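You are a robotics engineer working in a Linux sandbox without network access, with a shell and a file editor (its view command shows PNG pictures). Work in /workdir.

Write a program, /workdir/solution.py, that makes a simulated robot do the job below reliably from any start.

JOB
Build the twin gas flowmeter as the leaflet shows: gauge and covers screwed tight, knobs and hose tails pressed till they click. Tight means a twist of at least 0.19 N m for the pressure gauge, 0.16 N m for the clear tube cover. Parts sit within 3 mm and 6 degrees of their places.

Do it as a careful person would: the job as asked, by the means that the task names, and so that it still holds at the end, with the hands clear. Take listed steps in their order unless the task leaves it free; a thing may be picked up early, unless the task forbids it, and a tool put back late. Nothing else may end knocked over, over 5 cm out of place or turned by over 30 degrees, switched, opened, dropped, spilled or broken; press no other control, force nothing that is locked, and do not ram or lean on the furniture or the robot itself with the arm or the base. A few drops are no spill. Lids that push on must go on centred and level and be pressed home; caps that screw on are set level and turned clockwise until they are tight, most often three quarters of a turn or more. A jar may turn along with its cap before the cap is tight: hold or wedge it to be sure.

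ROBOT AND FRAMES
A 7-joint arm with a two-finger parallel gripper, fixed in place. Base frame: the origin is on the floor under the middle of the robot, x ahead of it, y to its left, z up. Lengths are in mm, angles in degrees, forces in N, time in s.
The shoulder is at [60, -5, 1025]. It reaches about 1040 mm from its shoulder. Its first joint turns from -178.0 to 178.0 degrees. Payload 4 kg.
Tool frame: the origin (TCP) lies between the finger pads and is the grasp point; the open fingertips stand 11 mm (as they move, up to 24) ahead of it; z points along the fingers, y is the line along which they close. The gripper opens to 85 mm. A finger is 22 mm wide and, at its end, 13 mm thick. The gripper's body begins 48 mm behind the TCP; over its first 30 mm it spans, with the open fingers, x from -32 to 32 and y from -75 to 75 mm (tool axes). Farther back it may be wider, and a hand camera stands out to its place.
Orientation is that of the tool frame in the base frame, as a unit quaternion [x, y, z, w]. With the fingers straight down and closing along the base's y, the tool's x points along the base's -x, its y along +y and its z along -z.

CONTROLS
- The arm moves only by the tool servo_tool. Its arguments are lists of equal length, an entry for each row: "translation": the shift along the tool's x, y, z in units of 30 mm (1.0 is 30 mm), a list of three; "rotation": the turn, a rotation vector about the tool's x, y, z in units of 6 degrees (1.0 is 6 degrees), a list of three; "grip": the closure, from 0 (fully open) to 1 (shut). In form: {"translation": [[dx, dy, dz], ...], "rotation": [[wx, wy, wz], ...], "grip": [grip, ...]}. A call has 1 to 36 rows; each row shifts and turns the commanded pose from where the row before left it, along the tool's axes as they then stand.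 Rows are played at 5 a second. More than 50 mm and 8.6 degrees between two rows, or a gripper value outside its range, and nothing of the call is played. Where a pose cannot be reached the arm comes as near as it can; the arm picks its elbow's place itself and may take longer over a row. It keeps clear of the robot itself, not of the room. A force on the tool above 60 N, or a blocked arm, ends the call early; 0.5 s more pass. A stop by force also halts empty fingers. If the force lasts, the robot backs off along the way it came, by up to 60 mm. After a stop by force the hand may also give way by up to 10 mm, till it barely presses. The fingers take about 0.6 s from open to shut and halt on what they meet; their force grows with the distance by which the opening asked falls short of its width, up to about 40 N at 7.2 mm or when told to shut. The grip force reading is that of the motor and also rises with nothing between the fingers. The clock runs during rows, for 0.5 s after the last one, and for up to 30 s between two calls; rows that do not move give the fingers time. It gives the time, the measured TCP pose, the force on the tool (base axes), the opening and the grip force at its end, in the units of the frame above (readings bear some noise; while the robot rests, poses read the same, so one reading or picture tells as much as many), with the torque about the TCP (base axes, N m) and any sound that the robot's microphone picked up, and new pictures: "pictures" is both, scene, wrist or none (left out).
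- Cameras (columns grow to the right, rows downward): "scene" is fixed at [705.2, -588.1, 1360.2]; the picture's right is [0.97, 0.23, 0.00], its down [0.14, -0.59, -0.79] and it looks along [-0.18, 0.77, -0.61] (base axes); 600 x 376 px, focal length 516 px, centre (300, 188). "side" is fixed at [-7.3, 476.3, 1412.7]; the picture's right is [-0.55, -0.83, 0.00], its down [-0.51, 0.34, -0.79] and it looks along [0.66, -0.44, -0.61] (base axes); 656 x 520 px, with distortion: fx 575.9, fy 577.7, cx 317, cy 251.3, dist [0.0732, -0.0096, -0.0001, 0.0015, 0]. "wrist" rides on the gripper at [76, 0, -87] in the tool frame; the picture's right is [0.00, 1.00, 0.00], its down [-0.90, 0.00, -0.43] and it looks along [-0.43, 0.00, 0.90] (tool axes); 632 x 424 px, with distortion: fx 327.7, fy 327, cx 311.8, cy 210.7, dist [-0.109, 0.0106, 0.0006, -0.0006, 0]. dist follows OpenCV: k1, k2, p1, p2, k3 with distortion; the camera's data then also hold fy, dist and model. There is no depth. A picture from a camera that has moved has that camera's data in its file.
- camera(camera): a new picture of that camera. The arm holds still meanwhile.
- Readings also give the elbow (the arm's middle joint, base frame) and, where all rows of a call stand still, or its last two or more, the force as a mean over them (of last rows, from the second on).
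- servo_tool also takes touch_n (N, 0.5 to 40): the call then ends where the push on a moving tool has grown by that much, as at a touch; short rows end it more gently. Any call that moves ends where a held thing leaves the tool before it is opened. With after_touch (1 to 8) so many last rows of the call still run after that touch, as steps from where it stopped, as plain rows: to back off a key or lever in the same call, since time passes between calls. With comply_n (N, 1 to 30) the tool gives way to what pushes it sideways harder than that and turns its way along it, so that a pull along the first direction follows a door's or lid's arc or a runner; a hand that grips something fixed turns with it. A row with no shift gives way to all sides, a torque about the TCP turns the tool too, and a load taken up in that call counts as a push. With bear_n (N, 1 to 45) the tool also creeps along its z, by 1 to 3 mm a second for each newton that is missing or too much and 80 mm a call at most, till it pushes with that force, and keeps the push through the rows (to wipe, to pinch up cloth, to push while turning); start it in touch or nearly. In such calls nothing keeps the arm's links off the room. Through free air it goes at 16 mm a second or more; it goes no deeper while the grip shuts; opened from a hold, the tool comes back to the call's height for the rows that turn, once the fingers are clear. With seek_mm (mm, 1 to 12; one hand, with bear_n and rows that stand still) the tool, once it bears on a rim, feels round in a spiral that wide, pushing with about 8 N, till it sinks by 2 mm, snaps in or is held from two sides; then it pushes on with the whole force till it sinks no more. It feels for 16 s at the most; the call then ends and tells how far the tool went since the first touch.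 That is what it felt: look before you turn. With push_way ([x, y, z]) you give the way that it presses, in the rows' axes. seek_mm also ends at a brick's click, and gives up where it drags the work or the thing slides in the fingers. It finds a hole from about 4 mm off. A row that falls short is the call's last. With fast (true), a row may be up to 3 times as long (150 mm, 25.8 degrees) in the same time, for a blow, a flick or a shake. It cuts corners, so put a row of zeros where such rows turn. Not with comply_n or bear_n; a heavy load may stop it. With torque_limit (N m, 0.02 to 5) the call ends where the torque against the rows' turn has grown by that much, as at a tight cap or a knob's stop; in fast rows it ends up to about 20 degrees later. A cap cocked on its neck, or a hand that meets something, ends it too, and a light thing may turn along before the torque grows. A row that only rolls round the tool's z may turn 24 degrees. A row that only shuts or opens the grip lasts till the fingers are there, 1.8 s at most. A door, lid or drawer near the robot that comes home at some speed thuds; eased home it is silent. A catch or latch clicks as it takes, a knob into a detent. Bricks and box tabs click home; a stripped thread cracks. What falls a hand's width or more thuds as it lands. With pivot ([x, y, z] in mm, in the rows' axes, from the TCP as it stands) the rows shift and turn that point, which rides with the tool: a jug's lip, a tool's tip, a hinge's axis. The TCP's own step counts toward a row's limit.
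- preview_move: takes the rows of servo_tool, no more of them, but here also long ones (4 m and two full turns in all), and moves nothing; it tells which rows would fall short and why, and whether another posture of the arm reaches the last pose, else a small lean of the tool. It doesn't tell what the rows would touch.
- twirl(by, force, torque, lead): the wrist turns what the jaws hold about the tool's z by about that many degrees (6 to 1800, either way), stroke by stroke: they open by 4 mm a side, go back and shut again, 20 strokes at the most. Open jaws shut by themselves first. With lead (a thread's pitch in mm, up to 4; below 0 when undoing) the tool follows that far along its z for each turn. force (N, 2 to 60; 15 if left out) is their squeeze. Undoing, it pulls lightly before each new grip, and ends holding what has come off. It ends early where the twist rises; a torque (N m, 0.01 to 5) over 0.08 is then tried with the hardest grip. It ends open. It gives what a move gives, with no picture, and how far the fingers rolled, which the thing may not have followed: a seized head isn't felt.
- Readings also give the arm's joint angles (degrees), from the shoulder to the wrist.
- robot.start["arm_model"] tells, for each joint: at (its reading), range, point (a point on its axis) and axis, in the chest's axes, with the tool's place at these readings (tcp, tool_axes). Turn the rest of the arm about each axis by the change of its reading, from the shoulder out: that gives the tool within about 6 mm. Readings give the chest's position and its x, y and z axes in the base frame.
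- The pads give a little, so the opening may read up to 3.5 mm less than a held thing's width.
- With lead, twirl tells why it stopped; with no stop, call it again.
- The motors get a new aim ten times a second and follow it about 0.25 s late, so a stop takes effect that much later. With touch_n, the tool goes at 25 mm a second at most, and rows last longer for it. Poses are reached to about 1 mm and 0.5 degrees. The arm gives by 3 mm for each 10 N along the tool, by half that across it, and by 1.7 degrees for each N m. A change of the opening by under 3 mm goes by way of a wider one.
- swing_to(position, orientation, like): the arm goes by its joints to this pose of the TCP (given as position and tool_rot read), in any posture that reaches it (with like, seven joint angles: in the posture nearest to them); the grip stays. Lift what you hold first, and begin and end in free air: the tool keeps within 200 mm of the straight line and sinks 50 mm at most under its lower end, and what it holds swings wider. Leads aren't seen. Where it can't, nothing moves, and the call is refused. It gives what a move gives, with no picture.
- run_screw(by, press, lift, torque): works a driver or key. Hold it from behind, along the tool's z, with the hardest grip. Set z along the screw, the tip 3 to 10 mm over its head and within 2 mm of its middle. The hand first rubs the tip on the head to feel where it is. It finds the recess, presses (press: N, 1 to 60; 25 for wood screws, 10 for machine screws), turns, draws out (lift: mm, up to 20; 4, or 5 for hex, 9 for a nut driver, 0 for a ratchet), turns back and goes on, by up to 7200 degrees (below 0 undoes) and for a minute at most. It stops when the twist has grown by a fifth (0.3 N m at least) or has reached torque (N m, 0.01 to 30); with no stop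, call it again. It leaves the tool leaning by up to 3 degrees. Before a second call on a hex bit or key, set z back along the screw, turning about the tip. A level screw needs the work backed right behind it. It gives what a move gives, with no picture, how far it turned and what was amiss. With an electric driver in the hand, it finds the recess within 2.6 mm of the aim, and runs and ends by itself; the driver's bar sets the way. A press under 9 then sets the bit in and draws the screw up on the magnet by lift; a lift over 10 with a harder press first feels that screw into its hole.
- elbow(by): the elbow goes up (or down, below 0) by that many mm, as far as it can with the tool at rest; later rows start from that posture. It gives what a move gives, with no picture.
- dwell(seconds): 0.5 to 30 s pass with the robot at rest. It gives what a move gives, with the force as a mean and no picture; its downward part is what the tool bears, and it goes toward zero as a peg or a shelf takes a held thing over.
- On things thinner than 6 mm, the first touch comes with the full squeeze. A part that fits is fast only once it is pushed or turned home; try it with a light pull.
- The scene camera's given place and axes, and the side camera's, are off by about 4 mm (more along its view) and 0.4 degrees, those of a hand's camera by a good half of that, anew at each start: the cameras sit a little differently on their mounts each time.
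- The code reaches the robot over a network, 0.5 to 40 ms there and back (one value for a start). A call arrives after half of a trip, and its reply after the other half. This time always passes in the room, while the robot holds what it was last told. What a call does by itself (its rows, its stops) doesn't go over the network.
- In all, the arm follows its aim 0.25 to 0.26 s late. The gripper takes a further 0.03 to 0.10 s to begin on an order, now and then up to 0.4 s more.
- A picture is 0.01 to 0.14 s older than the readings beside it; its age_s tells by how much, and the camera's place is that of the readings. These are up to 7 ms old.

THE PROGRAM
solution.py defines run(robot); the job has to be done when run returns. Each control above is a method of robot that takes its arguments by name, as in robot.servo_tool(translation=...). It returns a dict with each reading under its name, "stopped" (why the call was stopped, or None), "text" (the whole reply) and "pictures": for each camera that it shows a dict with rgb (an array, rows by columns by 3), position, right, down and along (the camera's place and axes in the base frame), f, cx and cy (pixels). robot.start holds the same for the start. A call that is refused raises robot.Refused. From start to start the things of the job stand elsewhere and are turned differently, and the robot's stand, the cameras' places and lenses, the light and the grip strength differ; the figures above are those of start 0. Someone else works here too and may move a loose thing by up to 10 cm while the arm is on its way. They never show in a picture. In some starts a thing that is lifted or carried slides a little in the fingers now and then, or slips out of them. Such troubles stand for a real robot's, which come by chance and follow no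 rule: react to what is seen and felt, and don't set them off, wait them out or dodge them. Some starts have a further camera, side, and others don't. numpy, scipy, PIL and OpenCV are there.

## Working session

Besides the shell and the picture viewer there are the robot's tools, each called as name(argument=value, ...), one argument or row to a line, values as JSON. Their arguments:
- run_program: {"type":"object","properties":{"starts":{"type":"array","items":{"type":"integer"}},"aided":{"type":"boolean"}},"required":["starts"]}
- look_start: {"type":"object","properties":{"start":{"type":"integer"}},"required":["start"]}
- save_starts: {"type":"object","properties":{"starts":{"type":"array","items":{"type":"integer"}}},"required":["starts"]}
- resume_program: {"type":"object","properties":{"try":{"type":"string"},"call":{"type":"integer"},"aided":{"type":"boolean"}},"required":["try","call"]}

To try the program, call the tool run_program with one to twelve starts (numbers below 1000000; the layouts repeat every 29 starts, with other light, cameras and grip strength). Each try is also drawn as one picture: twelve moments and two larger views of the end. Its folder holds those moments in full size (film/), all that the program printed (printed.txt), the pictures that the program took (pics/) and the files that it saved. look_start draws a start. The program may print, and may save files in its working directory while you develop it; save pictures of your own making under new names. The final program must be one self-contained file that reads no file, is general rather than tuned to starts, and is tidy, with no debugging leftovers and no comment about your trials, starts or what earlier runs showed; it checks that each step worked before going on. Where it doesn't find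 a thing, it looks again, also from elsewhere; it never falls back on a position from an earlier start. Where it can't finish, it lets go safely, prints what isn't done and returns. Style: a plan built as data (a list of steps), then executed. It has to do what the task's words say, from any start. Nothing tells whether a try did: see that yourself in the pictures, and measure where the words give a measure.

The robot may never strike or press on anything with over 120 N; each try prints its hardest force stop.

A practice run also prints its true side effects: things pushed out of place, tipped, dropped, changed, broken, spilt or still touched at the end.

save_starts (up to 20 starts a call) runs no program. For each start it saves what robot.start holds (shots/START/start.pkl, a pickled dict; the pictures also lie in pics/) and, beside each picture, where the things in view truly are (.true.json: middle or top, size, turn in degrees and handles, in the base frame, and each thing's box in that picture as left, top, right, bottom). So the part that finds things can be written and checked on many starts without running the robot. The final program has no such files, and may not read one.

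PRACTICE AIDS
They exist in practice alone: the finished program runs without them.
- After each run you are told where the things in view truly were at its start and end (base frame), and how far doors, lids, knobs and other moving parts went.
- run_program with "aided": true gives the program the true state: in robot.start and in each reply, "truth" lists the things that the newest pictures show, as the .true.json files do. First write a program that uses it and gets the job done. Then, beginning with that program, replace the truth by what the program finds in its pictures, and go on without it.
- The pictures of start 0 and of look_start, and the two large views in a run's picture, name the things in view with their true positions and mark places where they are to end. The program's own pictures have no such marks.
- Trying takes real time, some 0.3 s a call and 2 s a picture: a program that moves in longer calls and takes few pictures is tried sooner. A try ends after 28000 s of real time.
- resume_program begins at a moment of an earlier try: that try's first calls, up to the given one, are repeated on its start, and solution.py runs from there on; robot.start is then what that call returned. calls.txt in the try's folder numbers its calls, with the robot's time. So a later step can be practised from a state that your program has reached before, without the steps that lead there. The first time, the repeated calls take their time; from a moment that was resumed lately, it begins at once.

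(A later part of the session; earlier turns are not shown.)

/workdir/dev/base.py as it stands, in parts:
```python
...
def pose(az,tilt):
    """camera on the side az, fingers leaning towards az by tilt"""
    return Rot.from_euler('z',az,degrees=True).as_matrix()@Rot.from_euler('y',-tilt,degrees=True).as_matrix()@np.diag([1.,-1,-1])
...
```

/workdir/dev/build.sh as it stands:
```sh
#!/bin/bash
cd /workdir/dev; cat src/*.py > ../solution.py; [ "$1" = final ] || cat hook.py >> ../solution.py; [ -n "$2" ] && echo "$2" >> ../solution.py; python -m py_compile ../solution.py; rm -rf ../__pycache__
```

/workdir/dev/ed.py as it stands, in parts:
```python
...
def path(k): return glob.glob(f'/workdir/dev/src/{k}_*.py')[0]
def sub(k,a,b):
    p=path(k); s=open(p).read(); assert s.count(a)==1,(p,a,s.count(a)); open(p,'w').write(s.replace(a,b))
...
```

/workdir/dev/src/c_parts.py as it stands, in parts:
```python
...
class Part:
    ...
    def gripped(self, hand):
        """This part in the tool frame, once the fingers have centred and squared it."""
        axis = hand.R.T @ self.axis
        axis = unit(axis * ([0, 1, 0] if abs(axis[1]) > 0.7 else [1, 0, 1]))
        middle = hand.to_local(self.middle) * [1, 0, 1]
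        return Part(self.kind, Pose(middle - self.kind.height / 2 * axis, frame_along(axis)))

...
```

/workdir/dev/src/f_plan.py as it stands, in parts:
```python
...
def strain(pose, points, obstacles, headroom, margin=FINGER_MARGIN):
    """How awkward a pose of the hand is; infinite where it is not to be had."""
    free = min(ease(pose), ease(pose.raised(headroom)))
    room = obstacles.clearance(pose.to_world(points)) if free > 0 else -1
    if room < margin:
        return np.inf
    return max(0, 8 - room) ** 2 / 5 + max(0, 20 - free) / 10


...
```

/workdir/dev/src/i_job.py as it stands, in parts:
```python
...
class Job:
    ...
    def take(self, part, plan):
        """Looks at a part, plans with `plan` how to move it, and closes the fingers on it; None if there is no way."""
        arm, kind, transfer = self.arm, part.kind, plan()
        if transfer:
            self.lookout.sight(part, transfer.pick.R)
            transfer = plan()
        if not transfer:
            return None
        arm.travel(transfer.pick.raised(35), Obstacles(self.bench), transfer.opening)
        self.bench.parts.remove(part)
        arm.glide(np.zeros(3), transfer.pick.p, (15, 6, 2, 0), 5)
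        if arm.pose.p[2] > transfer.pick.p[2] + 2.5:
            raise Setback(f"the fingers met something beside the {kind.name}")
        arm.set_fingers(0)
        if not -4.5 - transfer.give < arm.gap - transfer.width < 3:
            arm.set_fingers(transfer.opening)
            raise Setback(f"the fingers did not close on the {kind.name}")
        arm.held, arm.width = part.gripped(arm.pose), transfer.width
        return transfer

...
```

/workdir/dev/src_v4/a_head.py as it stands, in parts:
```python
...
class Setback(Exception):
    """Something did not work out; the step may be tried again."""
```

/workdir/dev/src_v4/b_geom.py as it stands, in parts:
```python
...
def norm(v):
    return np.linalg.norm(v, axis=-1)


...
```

```bash
cd /workdir/dev; cat src/e_bench.py
```

```text
# ---------------------------------------------------------------- finding things

SURE, LIKELY = 0.42, 0.12       # merits from afar: a part is there, or the place is worth a closer look
PERCH = 15.0                    # radius of a thing on whose top a fallen part may well stay
GRID = np.stack(np.meshgrid(np.arange(100.0, 1100, 3), np.arange(-480.0, 760, 3), indexing="ij"), -1)


def lifted(xy, z):
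    return np.concatenate([xy, np.broadcast_to(z, xy.shape[:-1])[..., None]], -1)


def peaks_of(values, least, most):
    """Grid places of the highest separate peaks."""
    values = ndimage.gaussian_filter(values, 1.0)
    top = (values == ndimage.maximum_filter(values, 5)) & (values > least)
    return GRID[top][np.argsort(-values[top])[:most]]


def find_block(views):
    """The block's pose from its outline and its two blue ports, or the hose tails in them; else None."""
    x, y, _, z, _ = BLOCK_RINGS[2]
    ports = np.vstack([peaks_of(blur(colour_at(views, colour, lifted(GRID, TABLE + height)), 2), 0.05, 12)
                       for colour, height in (("blue", z), (TAIL.colour, TAIL.seat[2] + TAIL.mark))])
    lines = [((a + b) / 2, bearing(a - b) + off) for a, b in combinations(ports, 2) if abs(norm(a - b) - 2 * x) < 10
             for off in (-2, 0, 2, 178, 180, 182)]
    guesses = [Pose(lifted(middle, TABLE) - y * heading(angle + 90), turn("z", angle)) for middle, angle in lines]
    if not guesses:
        return None
    pose, score = best_match(views, block_outline, guesses, 6)
    return pose if score > 0.3 else None


def find_tray(views):
    """The tray's pose from its wood and its rim, or None."""
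    wood = colour_at(views, "wood", lifted(GRID, TABLE + TRAY_HEIGHT)) > 0.6
    labels, count = ndimage.label(ndimage.binary_opening(wood, iterations=3))
    if not count:
        return None
    cells = GRID[labels == np.bincount(labels[labels > 0]).argmax()]
    centre, _, angle = cv2.minAreaRect(cells.astype(np.float32))
    guesses = [Pose(lifted(np.array(centre), TABLE), turn("z", angle + side + off))
               for side in (0, 90) for off in range(-3, 4)]
    pose, score = best_match(views, tray_outline, guesses, 14)
    return adjust(views, tray_outline, pose, (5, 5, 0, 0, 0, 3)) if score > 0.3 else None


def triangulate(views):
    """Points in space from features that two views share."""
    sift, matcher = cv2.SIFT_create(1500), cv2.BFMatcher()
    features = []
    for view in views:
        spots, codes = sift.detectAndCompute(cv2.cvtColor(view.rgb, cv2.COLOR_RGB2GRAY), view.open_sight)
        if len(spots) > 10:
            features.append((view.camera().p, view.rays(np.array([spot.pt for spot in spots])), codes))
    cloud = [np.zeros((0, 3))]
    for (eye_a, rays_a, codes_a), (eye_b, rays_b, codes_b) in combinations(features, 2):
        pairs = [(m.queryIdx, m.trainIdx) for m, n in matcher.knnMatch(codes_a, codes_b, 2)
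                 if m.distance < 0.8 * n.distance]
        if pairs:
            a, b = rays_a[[i for i, _ in pairs]], rays_b[[j for _, j in pairs]]
            across = np.cross(a, b)
            size = np.maximum((across ** 2).sum(1), 1e-6)
            depth = (np.cross(eye_b - eye_a, b) * across).sum(1) / size
            sound = (abs(unit(across) @ (eye_b - eye_a)) < 4) & (size > 0.03) & (depth > 100)
            cloud.append((eye_a + depth[:, None] * a)[sound])
    return np.vstack(cloud)


def find_leaflet(views):
    """The middle of the leaning card's foot (x along it, z out of its face) and a safe half width, or None."""
    cloud = triangulate(views)
    cloud = cloud[(cloud[:, 2] > TABLE + 5) & (cloud[:, 2] < TABLE + 400)]
    high = cloud[cloud[:, 2] > TABLE + 60]
    if len(high) < 15:
        return None
    trios = high[np.random.default_rng(0).integers(len(high), size=(500, 3))]
    normals = unit(np.cross(trios[:, 1] - trios[:, 0], trios[:, 2] - trios[:, 0]))
    near = (abs(((cloud[:, None] - trios[:, 0]) * normals).sum(2)) < 4) & (abs(abs(normals[:, 2]) - 0.5) < 0.35)
    face = cloud[near[:, near.sum(0).argmax()]]
    if len(face) < 15:
        return None
    normal = np.linalg.svd(face - face.mean(0), full_matrices=False)[2][2]
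    normal = normal * np.sign(normal[2])
    along = unit(np.cross(UP, normal))
    middle, upward = face.mean(0), np.cross(normal, along)
    middle += along * np.percentile((face - middle) @ along, (1.5, 98.5)).mean()
    foot = Pose(middle - upward * (middle[2] - TABLE) / upward[2], np.array([along, upward, normal]).T)
    fit, score = best_match(views, leaflet_outline, [foot.shifted(x * along) for x in np.arange(-70, 70, 1.5)], 0)
    return (fit, LEAFLET_HALF + 3) if score > 0.47 else (foot, LEAFLET_HALF + 45)


def outline_of(part):
    """A part's outline without what is sunk in the tray."""
    sunk = part.upright and abs(part.bottom + part.kind.sunk - TABLE - TRAY_HEIGHT) < 1
    return part_outline(part.kind, part.kind.sunk + 1 if sunk and part.kind.sunk else -1)


def settle(views, part, loose=False):
    """Refines a part's pose: as it rests on the level, or `loose` to lean on something."""
    lie = (6, 0, 10) if loose else (0.3, 0, 1.5)
    freedom = (5, 5, *lie, 10) if part.slanting else (5, 5, 0, 0, 0, 0)
    return Part(part.kind, adjust(views, outline_of(part), part.pose, freedom, part.middle,
                                  turn("z", bearing(part.axis)), (4, 2.5, 1.5, 1.5)[not loose:]))


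def colour_of(views, part):
    """How much a part shows its own colour where it is thought to be."""
    kind = part.kind
    if kind is GAUGE and not part.upright:
        return 0.2 + colour_at(views, "brass", part.pose.to_world(circle(4, 5 * UP)[0])).mean()
    heights = (kind.mark,) if kind.height > 30 else (3, kind.mark)
    return max(colour_at(views, kind.colour, part.pose.to_world(circle(kind.width * share, z * UP)[0])).mean()
               for z in heights for share in (0.15, 0.35))


def sense_of(views, part):
    """Evidence, from -1 to 1, that a part with like ends is the way round that it is thought to be."""
    kind, votes = part.kind, 0.0
    if kind is TUBE and part.slanting:
        foot, top = (colour_at(views, kind.colour, part.pose.to_world(circle(4, z * UP)[0])).mean() for z in (9, 70))
        votes = 2 * (top - foot)
    for view, (way, z) in product(views if kind.hollow else (), ((-1, 0), (1, kind.height))):
        facing = way * unit(view.camera().p - part.at(z)) @ part.axis
        inside, outside = (view.pick(view.tones[..., 0], view.project(part.pose.to_world(circle(r, z * UP)[0])))
                           for r in (0.6 * kind.hollow[0], (kind.hollow[0] + kind.radius) / 2))
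        darker = ramp(np.median(outside) - np.median(inside), 0.02, 0.16)
        votes += ramp(facing, 0.2, 0.5) * (2 * darker - 1) * (1 if z == kind.hollow[1] else -1)
    return np.clip(votes, -1, 1)


def merit(views, part):
    """How well the pictures bear out a part's outline and colour, up to about 1."""
    fit = agreement(views, outline_of(part), part.pose)[0] * ramp(colour_of(views, part), 0.0, 0.25)
    return fit * (1 + 0.2 * sense_of(views, part)) - 0.04 * (not part.upright)


def convincing(kind):
    """The merit that a close look must give; clear parts show fainter edges."""
    return 0.22 if kind.clear else 0.32


def plausible(kind):
    """The merit that will do where a part is expected, or when there is no better place for it."""
    return 0.78 * convincing(kind)


def still_there(views, part):
    near = [view for view in views if view.shows(part.middle)]
    return bool(near) and merit(near, settle(near, part)) > 1.5 * LIKELY


def holds_float(views, seat):
    """Whether a tube is redder at the float's place than higher up."""
    low, high = (np.mean([view.pick(view.tones[..., 1], view.project(circle(2, seat + z * UP)[0])) for view in views])
                 for z in (FLOAT.height - 3, FLOAT.height + 12))
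    return low - high > 0.17


@dataclass
class Bench:
    """What is known of the things on the table."""
    block: Pose = None
    tray: Pose = None
    leaflet: tuple = None
    parts: list = field(default_factory=list)
    firm: list = field(default_factory=list)        # points known to lie over the table top

    def loose(self, kind=None):
        return [part for part in self.parts if not part.side and kind in (None, part.kind)]

    def missing(self):
        return [kind for kind in KINDS if sum(part.kind is kind for part in self.parts) < kind.count]

    def fitted(self, kind, side):
        return next((part for part in self.parts if part.kind is kind and part.side == side), None)

    def seat(self, kind, side):
        return self.block.to_world(np.array(kind.seat) * [side, 1, 1])

    def mouth(self, kind, side):
        """Where a part's foot first meets its seat."""
        return self.seat(kind, side) + kind.travel * UP

    def is_at_seat(self, part, side):
        return part.upright and norm((part.pose.p - self.seat(part.kind, side))[:2]) < 4

    def safe_level(self):
        """The height above which the hand cannot meet a part whose place is not known."""
        return TABLE + max([TRAY_HEIGHT + kind.height for kind in self.missing()], default=0)

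    def move_block(self, block):
        self.block = block
        for part in self.parts:
            if part.side:
                part.pose = Pose(self.seat(part.kind, part.side), np.eye(3))

    def note_table(self):
        """Notes where things stand; there is table top between those places, and a strip of it beside the tray."""
        self.firm = [part.pose.p for part in self.parts] + [
            pose.to_world([x * a, y * b, 0]) for pose, x, y, _ in self.slabs() for a, b in product((1, -1), (1, -1))]
        if self.tray:
            away = max(np.r_[self.tray.R.T[:2], -self.tray.R.T[:2]], key=lambda way: way @ (self.tray.p - self.block.p))
            self.firm += [self.tray.p + 290 * away + side * 110 * np.cross(UP, away) for side in (1, -1)]
        if self.leaflet:
            self.firm += [self.leaflet[0].to_world([side * LEAFLET_HALF, 0, 0]) for side in (1, -1)]

    def slabs(self):
        slabs = [(self.block, x, y, TABLE + top) for x, y, top in BLOCK_SLABS]
        return slabs + ([(self.tray, *TRAY_HALVES, TABLE + TRAY_HEIGHT)] if self.tray else [])

    def ground(self, xy, least=PERCH):
        """The height of the table, the tray, the block, or a post or part with at least this radius."""
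        height = np.full(xy.shape[:-1], TABLE)
        posts = [(self.block.to_world([x, y, 0]), r, TABLE + top) for x, y, r, top in BLOCK_POSTS] + [
            (part.middle, part.kind.radius, part.at(part.kind.height)[2]) for part in self.parts if part.upright]
        for centre, radius, top in posts:
            if radius >= least:
                height = np.where(norm(xy - centre[:2]) < radius, np.maximum(height, top), height)
        for pose, half_x, half_y, top in self.slabs():
            local = abs(pose.to_local(lifted(xy, TABLE)))
            height = np.where((local[..., 0] < half_x) & (local[..., 1] < half_y), np.maximum(height, top), height)
        return height

    def has_room_for(self, part):
        """Whether a part could be there without being inside something else."""
        core = np.array([part.at(part.kind.height * share) for share in (0.3, 0.5, 0.8)])
        return Obstacles(self, off_card=-2).clearance(core) > min(0.6 * part.kind.radius, 4)

    def stances(self, kind, xy, height, fallen):
        """The ways in which a part may rest with its axis at `height` over `xy`, each as a list of poses."""
        reach = kind.height / 2 + 5 if fallen else 3
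        around = xy + square_of(reach, reach / 2)[:, :2]
        grounds = np.union1d(self.ground(around), self.ground(around, 9 if fallen else PERCH))
        step = 15 if kind.height < 60 else 6
        for ground in grounds:
            for sunk in {0, kind.sunk * (ground == TABLE + TRAY_HEIGHT)}:
                yield [resting(kind, UP, xy, ground - sunk, height)]
            for slant in kind.slants if fallen else ():
                azimuths = [0] if slant == 180 else np.arange(0, 180 if slant == 90 and kind is FLOAT else 360, step)
                yield [resting(kind, heading(azimuth + bearing(xy - SHOULDER[:2]) + 90, 90 - slant), xy, ground, height)
                       for azimuth in azimuths]

    def recognise(self, views, kind, xy, height, reach, fallen):
        """Fits of a part that has its axis at `height` over about `xy`, with their merits, best first."""
        rough = [view.halved() if view.scale_at(lifted(xy, TABLE)) < kind.height / 50 else view for view in views]
        fits = []
        for poses in self.stances(kind, xy, height, fallen):
            outline = outline_of(Part(kind, poses[0]))
            part = Part(kind, best_match(rough, outline, poses, reach)[0])
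            ways = (part, part.flipped()) if part.slanting and (kind.hollow or kind is TUBE) else (part,)
            fits += [settle(views, settle(rough, way, kind.height > 60)) for way in ways]
        return sorted(((part, merit(views, part)) for part in fits), key=lambda fit: -fit[1])

    def spots(self, views, colour, heights, size, most):
        """Places clear of the known things at which a colour stands out at `heights` over the ground."""
        ground = self.ground(GRID)
        tint = colour_at(views, colour, lifted(GRID, ground + heights)) * (self.ground(GRID, 9.5) == ground)
        tint, obstacles = blur(tint, size / 18) - blur(tint, size / 3), Obstacles(self, off_card=-4)
        spots = (lifted(xy, self.ground(xy)) for xy in peaks_of(tint * self.nearness, 0.08, 150))
        return [spot for spot in spots if obstacles.clearance(spot[None] + 5 * UP) > 0][:most]

    @property
    def nearness(self):
        """For the grid: 1 round the block and the tray, less far from them."""
        return 1 - 0.6 * ramp(3 * ndimage.distance_transform_edt(self.ground(GRID) == TABLE), 150, 300)

    def candidates(self, views, kind, fallen, breadth):
        """Fits of a kind of part wherever its colour, or something new, stands out; with their merits."""
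        def spots(colour, heights, size, most):
            return self.spots(views, colour, heights, size, most * breadth)

        standing = kind.mark - kind.sunk * (self.ground(GRID) == TABLE + TRAY_HEIGHT)
        size, clues = max(kind.height, kind.width), []
        if size < 30 or not fallen:
            clues += [(spot, kind.mark, 8) for spot in spots(kind.colour, standing, kind.width, 7 if fallen else 10)]
        if fallen:
            for colour in sorted({"brass" if kind is GAUGE else kind.colour, "new"} - {"white", "dark"}):
                clues += [(spot, kind.height / 2, 6 + size / 5) for spot in spots(colour, kind.radius, 1.3 * size, 3)]
            if kind is COVER:
                clues += [(spot, kind.mark, 12) for spot in spots(kind.colour, kind.radius, kind.width, 6)]
        for spot, height, reach in clues:
            near = [view for view in views if view.shows(spot + kind.radius * UP)]
            if near:
                yield self.recognise(near, kind, spot[:2], height, reach, fallen)[0]

    def is_over_table(self, point, margin):
        hull = cv2.convexHull(np.float32([known[:2] for known in self.firm]))
        return cv2.pointPolygonTest(hull, (float(point[0]), float(point[1])), True) > margin

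    def free_spots(self, part, obstacles):
        """Places on the table with room round them, handiest first."""
        spots = [lifted(xy, TABLE) for xy in GRID[::8, ::8].reshape(-1, 2) if self.is_over_table(xy, 10)]
        room = [min(obstacles.clearance(spot[None] + 10 * UP, table=False), 70) for spot in spots]
        cost = [norm(spot - part.pose.p) / 10 + abs(norm((spot - SHOULDER)[:2]) - 600) / 10 - space
                for spot, space in zip(spots, room)]
        return [spots[i] for i in np.argsort(cost) if room[i] > part.kind.radius + 15]


class Obstacles:
    """The things on the table as rounded boxes that reach down to it.

    Since nothing overhangs, the way straight up from a free pose is free as well.
    """

    def __init__(self, bench, without=(), open_at=None, also=(), floor=TABLE, off_card=3.0):
        rows = [(*pose.p[:2], bearing(pose.R[:, 0]), x, y, 0, top) for pose, x, y, top in bench.slabs()]
        posts = [(*bench.block.to_world([x, y, 0])[:2], 0, 0, 0, r, TABLE + top) for x, y, r, top in BLOCK_POSTS]
        for part in [part for part in bench.parts if part not in without] + list(also):
            kind = part.kind
            if part.slanting:
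                half = kind.height / 2 * norm(part.axis[:2]) + kind.radius * abs(part.axis[2])
                rows.append((*part.middle[:2], bearing(part.axis), half, kind.radius, 0,
                             part.pose.p[2] + lift_of(kind, -part.axis)))
            else:
                posts += [(*part.middle[:2], 0, 0, 0, r, max(part.at(a)[2], part.at(b)[2])) for r, a, b in kind.body]
        rows += [post for post in posts if open_at is None or norm(np.array(post[:2]) - open_at[:2]) > 6]
        self.boxes, self.leaflet, self.floor, self.off_card = np.array(rows, float), bench.leaflet, floor, off_card

    def squared_to(self, point):
        """The azimuths along and across the walls near a point."""
        walls = self.boxes[(self.boxes[:, 3] > 0) & (self.distances(lifted(point[None, :2], TABLE))[0] < 25), 2]
        return np.add.outer(np.unique(walls), np.arange(0, 360, 90)).ravel()

    def distances(self, points):
        x, y, azimuth, half_x, half_y, radius, top = self.boxes.T
        dx, dy = points[:, :1] - x, points[:, 1:2] - y
        along = abs(dx * cos(azimuth) + dy * sin(azimuth)) - half_x
        across = abs(dy * cos(azimuth) - dx * sin(azimuth)) - half_y
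        return corner_distance(corner_distance(along, across) - radius, 3 * (points[:, 2:] - top))

    def clearance(self, points, table=True):
        """Least distance from the points to anything; height counts threefold, being known better."""
        least = 3 * (points[:, 2].min() - self.floor) if table else 200.0
        if self.leaflet:
            local = self.leaflet[0].to_local(points)
            beside, above = abs(local[:, 0]) - self.leaflet[1], points[:, 2] - TABLE - 300
            least = min(least, np.max([local[:, 2] - self.off_card, beside, above], 0).min())
        points = points[points[:, 2] < self.boxes[:, 6].max() + 30]
        return min(least, self.distances(points).min(initial=90.0))


def corner_distance(a, b):
    return np.hypot(np.maximum(a, 0), np.maximum(b, 0)) + np.minimum(np.maximum(a, b), 0)
```

```bash
cd /workdir/dev; cat src/g_arm.py src/h_eye.py; cat hook.py
```

```text
# ---------------------------------------------------------------- moving the arm

class Arm:
    """Moves that are reckoned from the measured pose, the latest readings, and what the hand holds."""

    def __init__(self, robot):
        self.robot, self.optics = robot, Optics()
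        self.opening, self.clicked = FULL_GAP, False
        self.held, self.width = None, 0.0       # the part in the hand, posed in the tool frame, and its width
        self.read(robot.start)

    def read(self, reply):
        self.pose = Pose(np.array(reply["position"], float), Rotation.from_quat(reply["tool_rot"]).as_matrix())
        self.gap, self.joints = reply["finger_gap"], np.array(reply["joint angles"])
        self.force = np.array(reply.get("mean force", reply["contact_force"]), float)
        self.torque, self.stopped = np.array(reply["ft_torque"], float), reply.get("stopped")
        self.clicked |= any(sound in str(reply.get("heard")) for sound in ("snap", "click"))
        if self.held and self.gap < 0.4 * min(self.width, 2 * self.held.kind.radius):
            name, self.held = self.held.kind.name, None
            raise Setback(f"the {name} slipped out of the fingers")

    @property
    def foot(self):
        """Where the held part's foot is, unless it has slid."""
        return self.pose.to_world(self.held.pose.p)

    def follow(self, poses, **limits):
        """Goes through poses, a row to each; tells whether it got to the end."""
        path = [self.pose]
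        for pose in poses:
            path += straight(path[-1], pose, 45)
        steps = list(zip(path, path[1:]))
        for first in range(0, len(steps), 36):
            rows = steps[first:first + 36]
            self.read(self.robot.servo_tool(
                translation=[(a.to_local(b.p) / 30).tolist() for a, b in rows],
                rotation=[(spin_of(a.R.T @ b.R) / 6).tolist() for a, b in rows],
                grip=[float(np.clip(1 - self.opening / FULL_GAP, 0, 1))] * len(rows), **limits))
            if self.stopped:
                return False
        return True

    def move(self, goal, step=20.0, rest=0, **limits):
        return self.follow(straight(self.pose, goal, step) + [goal] * rest, **limits)

    def lift(self, by, step, **limits):
        return self.move(self.pose.raised(by), step, **limits)

    def set_fingers(self, opening):
        self.opening = min(opening, FULL_GAP)
        self.follow([self.pose] * 3)

    def glide(self, point, target, heights, touch):
        """Brings a point of the tool down on `target` by way of heights over it; False if it meets something."""
        return all(self.move(self.pose.shifted(target + height * UP - self.pose.to_world(point)), 2.5, touch_n=touch)
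                   for height in heights)

    def rise(self):
        self.lift(20, 8)
        self.move(aloft(self.pose))

    def swing(self, goal):
        """Goes to a pose by way of free air, and gets the arm into its usual posture there."""
        self.rise()
        for drawn_in in (0, 40, 90):
            over = aloft(goal).shifted(-drawn_in * heading(bearing(wrist_of(goal))))
            try:
                self.read(self.robot.swing_to(position=over.p.tolist(), like=joints_for(over).tolist(),
                                              orientation=Rotation.from_matrix(over.R).as_quat().tolist()))
            except self.robot.Refused:
                self.follow(between(self.pose, aloft(pose_for(joints_for(self.pose) * [1, 1, 1, 1, 0.5, 1, 0.5]))))
                continue
            self.follow(straight(self.pose, aloft(goal), 20) + straight(aloft(goal), goal, 20))
            return
        raise Setback("the arm finds no way")

    def in_posture(self):
        return abs(self.joints[2]) < 45 and self.joints[5] > 10 and abs(self.joints[6] - joints_for(self.pose)[6]) < 35

    def straighten(self):
        """Puts the elbow back on top."""
        if abs(self.joints[2]) > 25:
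            self.read(self.robot.elbow(by=150))

    def travel(self, goal, obstacles, opening=None):
        """Takes the hand and its load to a free pose, and sets the fingers on the way."""
        hand = hand_points(round(self.gap), round(opening or self.gap))
        corners = route(self.pose, goal, obstacles, hand, self.held.surface() if self.held else np.zeros((0, 3)))
        if corners is None:
            raise Setback("there is no free way for the hand")
        first, last = corners
        arrived = norm(first.p - self.pose.p) < 1 or self.move(first)
        self.opening = opening or self.opening
        if not (arrived and self.follow(between(self.pose, last) + [last])):
            raise Setback(f"the move was cut short ({self.stopped})")
        self.straighten()
        if norm(self.pose.p - last.p) > 10 or norm(spin_of(self.pose.R.T @ last.R)) > 4 or not self.in_posture():
            self.swing(last)
        if norm(self.pose.p - last.p) > 2.5 and norm(goal.p - last.p) > 1:
            self.move(last)
        if not self.move(goal, 15):
            raise Setback(f"the move was cut short ({self.stopped})")

    def look(self):
        picture = self.robot.camera(camera="wrist")["pictures"]["wrist"]
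        return View(picture, self.pose.p, self.gap, self.optics)


# ---------------------------------------------------------------- looking round

SURVEY = [(560, azimuth, 90, 15) for azimuth in range(-6, 80, 14)] + [(700, azimuth, 0, 30) for azimuth in (48, 28, 8)]
WIDER_SURVEY = ([(760, azimuth, 0, 30) for azimuth in range(-20, 90, 18)]
                + [(480, azimuth, -90, 15) for azimuth in range(90, -30, -20)])


def survey_pose(radius, azimuth, side, tilt):
    R = attitude(azimuth + side, tilt)
    return Pose(lifted((SHOULDER + radius * heading(azimuth))[:2], TABLE + 430) - R @ CAMERA_AT, R)


class Lookout:
    """Keeps the bench up to date with the hand camera."""

    def __init__(self, arm, bench):
        self.arm, self.bench = arm, bench
        self.first_views = []

    def sweep(self, stations):
        """Pictures from high above."""
        arm, views = self.arm, []
        for pose in (survey_pose(*station) for station in stations):
            if views:
                arm.follow(between(arm.pose, pose) + [pose])
                arm.straighten()
            else:
                arm.rise()
                arm.opening = FULL_GAP
                arm.swing(pose)
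            views.append(arm.look())
        return views

    def look_at(self, target, wish, distance=165, subject=(), **wishes):
        obstacles = Obstacles(self.bench, also=subject, floor=self.bench.safe_level())
        pose = viewpoint(target, wish, distance, obstacles, Obstacles(self.bench, subject, target), **wishes)
        self.arm.travel(pose, obstacles, FULL_GAP)
        return self.arm.look()

    def two_looks(self, part, target, wish, distance, slant=0.0):
        first = self.look_at(target, wish, distance, [part], slant=slant)
        return [first, self.look_at(target, first.tool.R, distance, [part], slant=slant, unlike=first)]

    def survey(self):
        """Finds the block, the tray, the leaflet and the parts, and learns the camera's mount on the block."""
        bench, views = self.bench, []
        bench.parts = []
        for stations in (SURVEY, WIDER_SURVEY):
            views += self.sweep(stations)
            self.arm.optics.white = white_of([view.rgb for view in views[:7]])
            bench.block, bench.leaflet = find_block(views), find_leaflet(views)
            if bench.block and bench.leaflet:
                break
        if not bench.block:
            raise Setback("the block is not in sight")
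        self.first_views = views[:len(SURVEY)]
        self.calibrate(views)
        views += self.views_of_block()
        self.calibrate(views)
        bench.tray, bench.leaflet = find_tray(views), find_leaflet(views) or bench.leaflet
        self.find_missing(views, trusting=True)
        bench.note_table()

    def views_of_block(self):
        middle = self.bench.block.to_world([0, 0, 40])
        radial = bearing(middle - SHOULDER)
        wishes = ((100, 10, 200), (50, 10, 240), (0, 0, 200), (0, 45, 210), (-50, 10, 240), (-100, 10, 200))
        return [self.look_at(middle, attitude(radial + side, tilt), distance) for side, tilt, distance in wishes]

    def calibrate(self, views):
        bench = self.bench
        bench.block = adjust(views, block_outline, bench.block, (5, 5, 0, 0, 0, 3, 2, 2, 2, 0.3, 0.3, 0.3),
                             windows=(16, 8, 4, 3, 2, 1.5, 1.5))
        if agreement(views, block_outline, bench.block)[0] < 0.5:
            raise Setback("the block does not match its pictures")

    def take_stock(self):
        """Sees whether everything is still where it was, and forgets the parts that are not; gives its views."""
        bench, views = self.bench, self.sweep(SURVEY)
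        for view, earlier in zip(views, self.first_views):
            view.compare(earlier)
        bench.tray = find_tray(views) or bench.tray
        bench.parts = [part for part in bench.parts if part.side or still_there(views, part)]
        block = find_block(views)
        block = block and adjust(views, block_outline, block, (5, 5, 0, 0, 0, 3), windows=(4, 2.5, 1.5, 1.5))
        if block and norm(block.to_world(np.eye(3) * 100) - bench.block.to_world(np.eye(3) * 100)).max() > 1.5:
            bench.move_block(block)
            bench.move_block(adjust(self.views_of_block(), block_outline, block, (5, 5, 0, 0, 0, 3),
                                    windows=(8, 4, 3, 2, 1.5, 1.5)))
        return views

    def check_column(self, side):
        """Sees whether the top part over a seal cup is still there, and forgets those that have come off."""
        bench = self.bench
        if bench.fitted(COVER, side) or any(bench.is_at_seat(part, side) for part in bench.loose()):
            return
        for part in filter(None, (bench.fitted(kind, side) for kind in (STOPPER, FLOAT, TUBE))):
            if self.inspect(part.kind, side):
                return
            bench.parts.remove(part)

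    def find_missing(self, views, trusting=False):
        """Accounts for every part, looking closer and from elsewhere as needed; the tall ones come first."""
        bench, doubts = self.bench, []
        for breadth in (1, 3):
            if breadth > 1 and bench.missing():
                views = self.sweep(WIDER_SURVEY)
            for fallen in (False, True):
                for kind in sorted(bench.missing(), key=lambda kind: -kind.height):
                    fits = bench.candidates(views, kind, fallen, breadth)
                    doubts += self.search(kind, fits, fallen, trusting and not fallen and kind is not STOPPER)
        for part, score in sorted(doubts, key=lambda fit: -fit[1]):
            if part.kind in bench.missing() and score > plausible(part.kind) and bench.has_room_for(part):
                bench.parts.append(part)
        if bench.missing():
            raise Setback("not in sight: " + ", ".join(kind.name for kind in bench.missing()))

    def search(self, kind, fits, fallen, trusting):
        """Goes through the likeliest places of a kind of part until all are found; gives the doubtful fits."""
        bench, studied, doubts = self.bench, [], []
        for part, score in sorted(fits, key=lambda fit: -fit[1]):
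            if kind not in bench.missing() or len(studied) == 4 or score < (LIKELY if fallen else 2 * LIKELY):
                break
            if bench.has_room_for(part) and all(norm(part.middle - place) > 8 for place in studied):
                studied.append(part.middle)
                if not (trusting and score > SURE):
                    part, score = self.study(part)
                if score > convincing(kind) and bench.has_room_for(part):
                    bench.parts.append(part)
                else:
                    doubts.append((part, score))
        return doubts

    def study(self, guess):
        """Tells from two sides how a part rests near a guessed place, and the merit of that fit."""
        kind, middle = guess.kind, guess.middle
        views = self.two_looks(guess, middle, attitude(bearing(middle - SHOULDER), 15), 160 + kind.height / 2)
        fits = self.bench.recognise(views, kind, middle[:2], kind.height / 2, 8 + kind.height / 10, True)
        leaning = [settle(views, part, loose=True) for part, _ in fits[:3] if part.slanting]
        fits += [(part, merit(views, part) - 0.06) for part in leaning if part.bottom > TABLE - 1.5]
        return max(fits, key=lambda fit: fit[1])

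    def sight(self, part, wish):
        """Takes a close look at a loose part just before it is taken, and a second one if it seems to have shifted."""
        views, target = [], part.at(part.kind.mark)
        for _ in range(2):
            views.append(self.look_at(target, wish, subject=[part], unlike=views[0] if views else None))
            found = settle(views, Part(part.kind, best_match(views, outline_of(part), [part.pose], 4)[0]))
            if merit(views, found) < plausible(part.kind):
                self.bench.parts.remove(part)
                raise Setback(f"the {part.kind.name} is no longer where it was")
            if norm(found.middle - part.middle) < 1.5:
                break
        part.pose = found.pose

    def inspect(self, kind, side):
        """Looks at a seat from two sides; gives the part that is on it, as it stands, or None."""
        home = Part(kind, Pose(self.bench.seat(kind, side), np.eye(3)))
        reach = 0 if kind is FLOAT else kind.travel
        views = self.two_looks(Part(kind, home.pose.raised(reach)), home.at(kind.mark), self.arm.pose.R, 165, 35)
        if kind is FLOAT:
            return home if holds_float(views, home.pose.p) else None
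        outline, rises = part_outline(kind), np.arange(-2, reach + 2, 0.5)[:, None] * UP
        guess = home.pose.shifted(rises[agreement(views, outline, home.pose, rises).argmax()])
        part = Part(kind, adjust(views, outline, guess, (1, 1, 3, 1, 1, 0), home.middle))
        present = agreement(views, outline, part.pose)[0] > 0.28 and colour_of(views, part) > 0.04
        return part if present else None


# ---- dev hook
import pickle as _pk, time as _tm, traceback as _tb
np.set_printoptions(suppress=True,linewidth=220,precision=2)
_LOG=[]; _S=dict(truth=[],tag='',depth=0,f=open('log.txt','w'),t=0,n=0)
_NAMES={'rubber seal cup':CUP,'scale tube':TUBE,'red float':FLOAT,'white tube stopper':STOPPER,'pressure gauge':GAUGE,'clear tube cover':COVER,'green valve knob':KNOB,'brass hose tail':TAIL}
def _say(*a): print('%6.0f #%d'%(_S['t'],_S['n']),' '*_S['depth'],*a,file=_S['f'],flush=True)
def _ser(p): return (p.kind.name,p.pose.p,p.pose.R,p.side)
def _true(kind,mid):
    C=[t for t in _S['truth'] if _NAMES.get(t['name']) is kind]
    if not C: return ''
    t=min(C,key=lambda t:norm(mid-t['centre'])); return 'err%s t%s'%((mid-t['centre']).round(1),t['tilt'])
def _fmt(x):
    if isinstance(x,Part): return '<%s %s s%.0f %s>'%(x.kind.name.split()[-1],x.middle.round(),slant_of(x.axis),_true(x.kind,x.middle))
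    if isinstance(x,Kind): return x.name.split()[-1]
    if isinstance(x,Pose): return 'P%s az%.0f t%.0f'%(x.p.round(),azimuth_of(x.R),lean_of(x.R[2]))
    if isinstance(x,Transfer): return 'T(%s > %s w%.0f+%.0f %s)'%(_fmt(x.pick),_fmt(x.place),x.width,x.opening-x.width,np.array(x.sweep) if any(x.sweep) else '')
    if isinstance(x,(tuple,list)): return '.' if x and isinstance(x[0],(View,Step,tuple)) else '['+' '.join(_fmt(y) for y in x[:6])+']'
    if isinstance(x,(np.ndarray,float)): return str(np.round(x,2)) if np.size(x)<8 else '..'
    if isinstance(x,(int,str,bool,np.bool_)) or x is None: return str(x)
    return '.'
def _wrap(owner,name,after=None):
    f=owner[name] if isinstance(owner,dict) else getattr(owner,name)
    def g(*a,**k):
        old=_S['tag']; _S['tag']=old+'/'+name; _S['depth']+=1; t=_tm.process_time()
        if name in('study','sight'): _S['m']=[]
        try:
            r=f(*a,**k); _say(name,' '.join(s for s in map(_fmt,a) if s!='.'),'=>',_fmt(r),after(*a) if after else '','(%.0fs)'%(_tm.process_time()-t)); return r
        except Setback as e:
            if not hasattr(e,'told'): e.told=1; _say(_S['tag'],'SETBACK',e)
            raise
        finally: _S['tag']=old; _S['depth']-=1
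    if isinstance(owner,dict): owner[name]=g
    else: setattr(owner,name,g)
    return g
_merit=merit
def merit(v,p): m=_merit(v,p); _S.setdefault('m',[]).append(m); return m
class _Spy:
    def __init__(s,r): s.r=r; s.start=r.start; s.Refused=r.Refused
    def __getattr__(s,n):
        def f(**k):
            j=_S['job']; a=j.arm
            try: o=getattr(s.r,n)(**k)
            except s.Refused as e: _say('  . REFUSED',n,str(e)[:90]); raise
            _S['n']+=1; _S['t']=o.get('t',_S['t'])
            if n=='camera':
                T=o.get('truth') or []; _S['truth']=T['things'] if isinstance(T,dict) else T
                d=dict(o['pictures']['wrist']); d.update(p=a.pose.p,R=a.pose.R,gap=a.gap,truth=_S['truth'],name=_S['tag'],mount=a.optics.mount.copy(),n=_S['n'],
                    held=a.held and _ser(a.held),parts=[_ser(p) for p in j.bench.parts],block=j.bench.block and (j.bench.block.p,j.bench.block.R)); _LOG.append(d)
            elif n!='servo_tool' or o['stopped'] or o.get('heard') or any(w in _S['tag'] for w in('enter','tighten','put_down','nudge')) or _S['tag'].endswith(('screw_on','stroke','take')):
                P=Pose(np.array(o['position']),Rotation.from_quat(o['tool_rot']).as_matrix())
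                _say('  .',n[:5],'foot' if a.held else 'tcp',(P.to_world(a.held.pose.p) if a.held else P.p).round(1),'az%.0f'%azimuth_of(P.R),'F',o['contact_force'],'Tz',o['ft_torque'][2],o['ft_torque'][:2] if o['stopped'] else '','gap',o['finger_gap'],'q',np.array(o['joint angles'])[[2,4,5,6]].astype(int),o.get('heard') or '',(o['stopped'] or '')[:70])
            return o
        return f
_init=Job.__init__
def _i(s,r): _S['job']=s; _init(s,r)
Job.__init__=_i
def _cal(j,*a):
    T=[t for d in _LOG for t in d['truth'] if t['name']=='gas block']; b=j.bench.block
    return 'mount %s'%j.arm.optics.mount+(' err %s'%(b.p+4.5*b.R[:,1]-T[0]['centre'])[:2] if T else '')
_mm=lambda *a:'m%.2f'%max(_S['m'])
_after=dict(calibrate=_cal,take_stock=lambda j,*a:'missing %s'%[k.name for k in j.bench.missing()],enter=lambda j,m,*a:'foot-mouth %s'%(j.arm.foot-m),study=_mm,sight=_mm)
_new={}
for _c in (Job,Lookout):
  for _n in [n for n,f in vars(_c).items() if callable(f) and n[0]!='_' and n not in('presenting','look_at','two_looks','has_done','press','lower','let_go','sweep')]: _f=getattr(_c,_n); _new[_f]=_wrap(_c,_n,_after.get(_n))
for _n in ('plan_turning',): _wrap(globals(),_n)
PLAN=[Step(s.words,_new[s.action],s.kind,s.side) for s in PLAN]
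_run=run
def run(robot):
    try: _run(_Spy(robot))
    except Exception: print(_tb.format_exc()[-900:]); _say(_tb.format_exc())
    finally: _pk.dump(_LOG,open('log.pkl','wb'))
_sv=PLAN[0].action
def _sv2(j,*a):
    try: _sv(j,*a)
    finally:
        b=j.bench; t=lambda P:P and (P.p,P.R)
        _pk.dump(dict(block=t(b.block),tray=t(b.tray),leaflet=b.leaflet and (t(b.leaflet[0]),b.leaflet[1]),parts=[_ser(p) for p in b.parts],firm=b.firm),open('bench.pkl','wb'))
PLAN[0]=Step(PLAN[0].words,_sv2)
```

```bash
cd /workdir/dev; cp -r src src_v5; cat ed.py; cat > /tmp/e1.py <<'EOF'
import sys; sys.path.insert(0,'/workdir/dev')
from ed import *
sub('f','''    if room < margin:
        return np.inf
    return max(0, 8 - room) ** 2 / 5 + max(0, 20 - free) / 10
''','''    snags = sum(norm(pose.p - snag.p) < 12 and abs(pose.R[:, 1] @ snag.R[:, 1]) > 0.9 for snag in obstacles.snags)
    if room < margin or snags > 1:
        return np.inf
    return max(0, 8 - room) ** 2 / 5 + max(0, 20 - free) / 10 + 10 * snags
''')
sub('e','''    firm: list = field(default_factory=list)        # points known to lie over the table top
''','''    firm: list = field(default_factory=list)        # points known to lie over the table top
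    snags: list = field(default_factory=list)       # poses on the way to which the fingers have met something
''')
sub('e','''        self.boxes, self.leaflet, self.floor, self.off_card = np.array(rows, float), bench.leaflet, floor, off_card
''','''        self.boxes, self.leaflet, self.snags = np.array(rows, float), bench.leaflet, bench.snags
        self.floor, self.off_card = floor, off_card
''')
sub('i','''            raise Setback(f"the fingers met something beside the {kind.name}")
''','''            self.bench.snags.append(transfer.pick)
            raise Setback(f"the fingers met something beside the {kind.name}")
''')
sub('i','''        arm.held, arm.width = part.gripped(arm.pose), transfer.width
''','''        self.bench.snags.clear()
        arm.held, arm.width = part.gripped(arm.pose), transfer.width
''')
EOF
python /tmp/e1.py; diff -r src src_v5; ./build.sh dev; awk 'length>120' src/*.py | head; cat /tmp/t41.py | head -60
```

```text
import glob
def path(k): return glob.glob(f'/workdir/dev/src/{k}_*.py')[0]
def sub(k,a,b):
    p=path(k); s=open(p).read(); assert s.count(a)==1,(p,a,s.count(a)); open(p,'w').write(s.replace(a,b))
def cut(k,a,b,new=''):
    """replace from the start of a up to the start of b"""
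    p=path(k); s=open(p).read(); assert s.count(a)==1,(p,a,s.count(a)); i=s.index(a); j=s.index(b,i+1) if b else len(s); old=s[i:j]; open(p,'w').write(s[:i]+new+s[j:]); return old
diff -r src/e_bench.py src_v5/e_bench.py
167d166
<     snags: list = field(default_factory=list)       # poses on the way to which the fingers have met something
318,319c317
<         self.boxes, self.leaflet, self.snags = np.array(rows, float), bench.leaflet, bench.snags
<         self.floor, self.off_card = floor, off_card
---
>         self.boxes, self.leaflet, self.floor, self.off_card = np.array(rows, float), bench.leaflet, floor, off_card
diff -r src/f_plan.py src_v5/f_plan.py
59,60c59
<     snags = sum(norm(pose.p - snag.p) < 12 and abs(pose.R[:, 1] @ snag.R[:, 1]) > 0.9 for snag in obstacles.snags)
<     if room < margin or snags > 1:
---
>     if room < margin:
62c61
<     return max(0, 8 - room) ** 2 / 5 + max(0, 20 - free) / 10 + 10 * snags
---
>     return max(0, 8 - room) ** 2 / 5 + max(0, 20 - free) / 10
diff -r src/i_job.py src_v5/i_job.py
38d37
<             self.bench.snags.append(transfer.pick)
44d42
<         self.bench.snags.clear()
import re
from t4 import *
LF={}
for run,(p,h) in pickle.load(open('/workdir/v/leaflets.pkl','rb')).items(): LF[int(run.split('start')[1])%29]=(Pose(*p),h)
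for f in glob.glob('/workdir/runs/01[68]*/bench.pkl'):
    run=f.split('/')[-2]; s=int(run.split('start')[1])%29
    if s not in LF:
        face,half=bench_load(run).leaflet; LF[s]=(Pose(face.p-face.R[:,1]*(face.p[2]-TABLE)/face.R[2,1]+8*face.R[:,0],face.R),213.)
def at_step(s,i):
    b=bench_of(s); b.leaflet=LF[s]; b.note_table()
    for n,st in enumerate(PLAN[1:]):
        if not b.loose(st.kind): 
            if n==i: return b,None,st
            continue
        p=max(b.loose(st.kind), key=lambda p: p.upright * 500 + norm(p.pose.p - b.seat(st.kind, -st.side)) - norm(p.pose.p - b.seat(st.kind, st.side)))
        if n==i: return b,p,st
        p.pose=Pose(b.seat(st.kind,st.side),np.eye(3)); p.side=st.side
def case(seed,mode):
    rng=np.random.default_rng(seed)
    while 1:
        s=int(rng.integers(29)); i=int(rng.choice([3,4,9,10,11,12]) if mode!='all' else rng.integers(15)); b,p,st=at_step(s,i)
        if p is None or p.kind is TUBE: continue
        if mode=='lying' and p.upright: continue
        ob=Obstacles(b,[p]); g=b.ground(p.middle[:2])
        xy=p.middle[:2]+rng.uniform(50,100)*heading(rng.uniform(0,360))[:2]
        ax=heading(rng.uniform(0,360)) if p.slanting or mode=='fallen' else p.axis
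        q=Part(p.kind,resting(p.kind,ax,xy,g,p.kind.height/2))
        if (b.ground(q.surface()[:,:2])!=g).any() or ob.clearance(q.surface()+2*UP,table=False)<3: continue
        p.pose=q.pose; return s,b,p,st
if __name__=='__main__':
    if sys.argv[1]=='count':
        print([(s,[(p.kind.name[-5:],round(slant_of(p.axis))) for p in bench_of(s).parts if not p.upright]) for s in range(29) if any(not p.upright for p in bench_of(s).parts)]); sys.exit()
    for seed in eval(sys.argv[2]):
        s,b,p,st=case(seed,sys.argv[1]); t0=time.time(); m=p.middle; room=Obstacles(b,[p]).clearance(p.surface()+2*UP,table=False); sl=slant_of(p.axis)
        r=simulate(b,p); print(seed,'L%d'%s,p.kind.name[-5:],m.round(),'s%.0f r%.0f room%.0f'%(sl,norm((m-SHOULDER)[:2]),room),r,'%.0fs'%(time.time()-t0),flush=True)
```

```bash
cd /workdir/dev; timeout 500 python /tmp/t41.py all "range(6)" 2>&1 | tail -8; free -m; du -sh /workdir/runs; df -h /workdir | tail -1
```

```text
0 L24 float [611. 122. 749.] s0 r565 room47 OK 1s
1 L25 opper [739. 364. 750.] s0 r771 room31 OK 0s
2 L13  knob [504. 204. 769.] s0 r489 room6 OK 2s
3 L23  knob [432. 331. 769.] s0 r498 room6 OK 0s
4 L4 opper [298. 296. 750.] s0 r380 room26 OK 1s
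5 L19 opper [298. 187. 750.] s0 r303 room90 OK 1s
               total        used        free      shared  buff/cache   available
Mem:            3987         378        3534          13         313        3609
Swap:              0           0           0
8.2G	/workdir/runs
/dev/vda        252G   11G   71G  13% /
```

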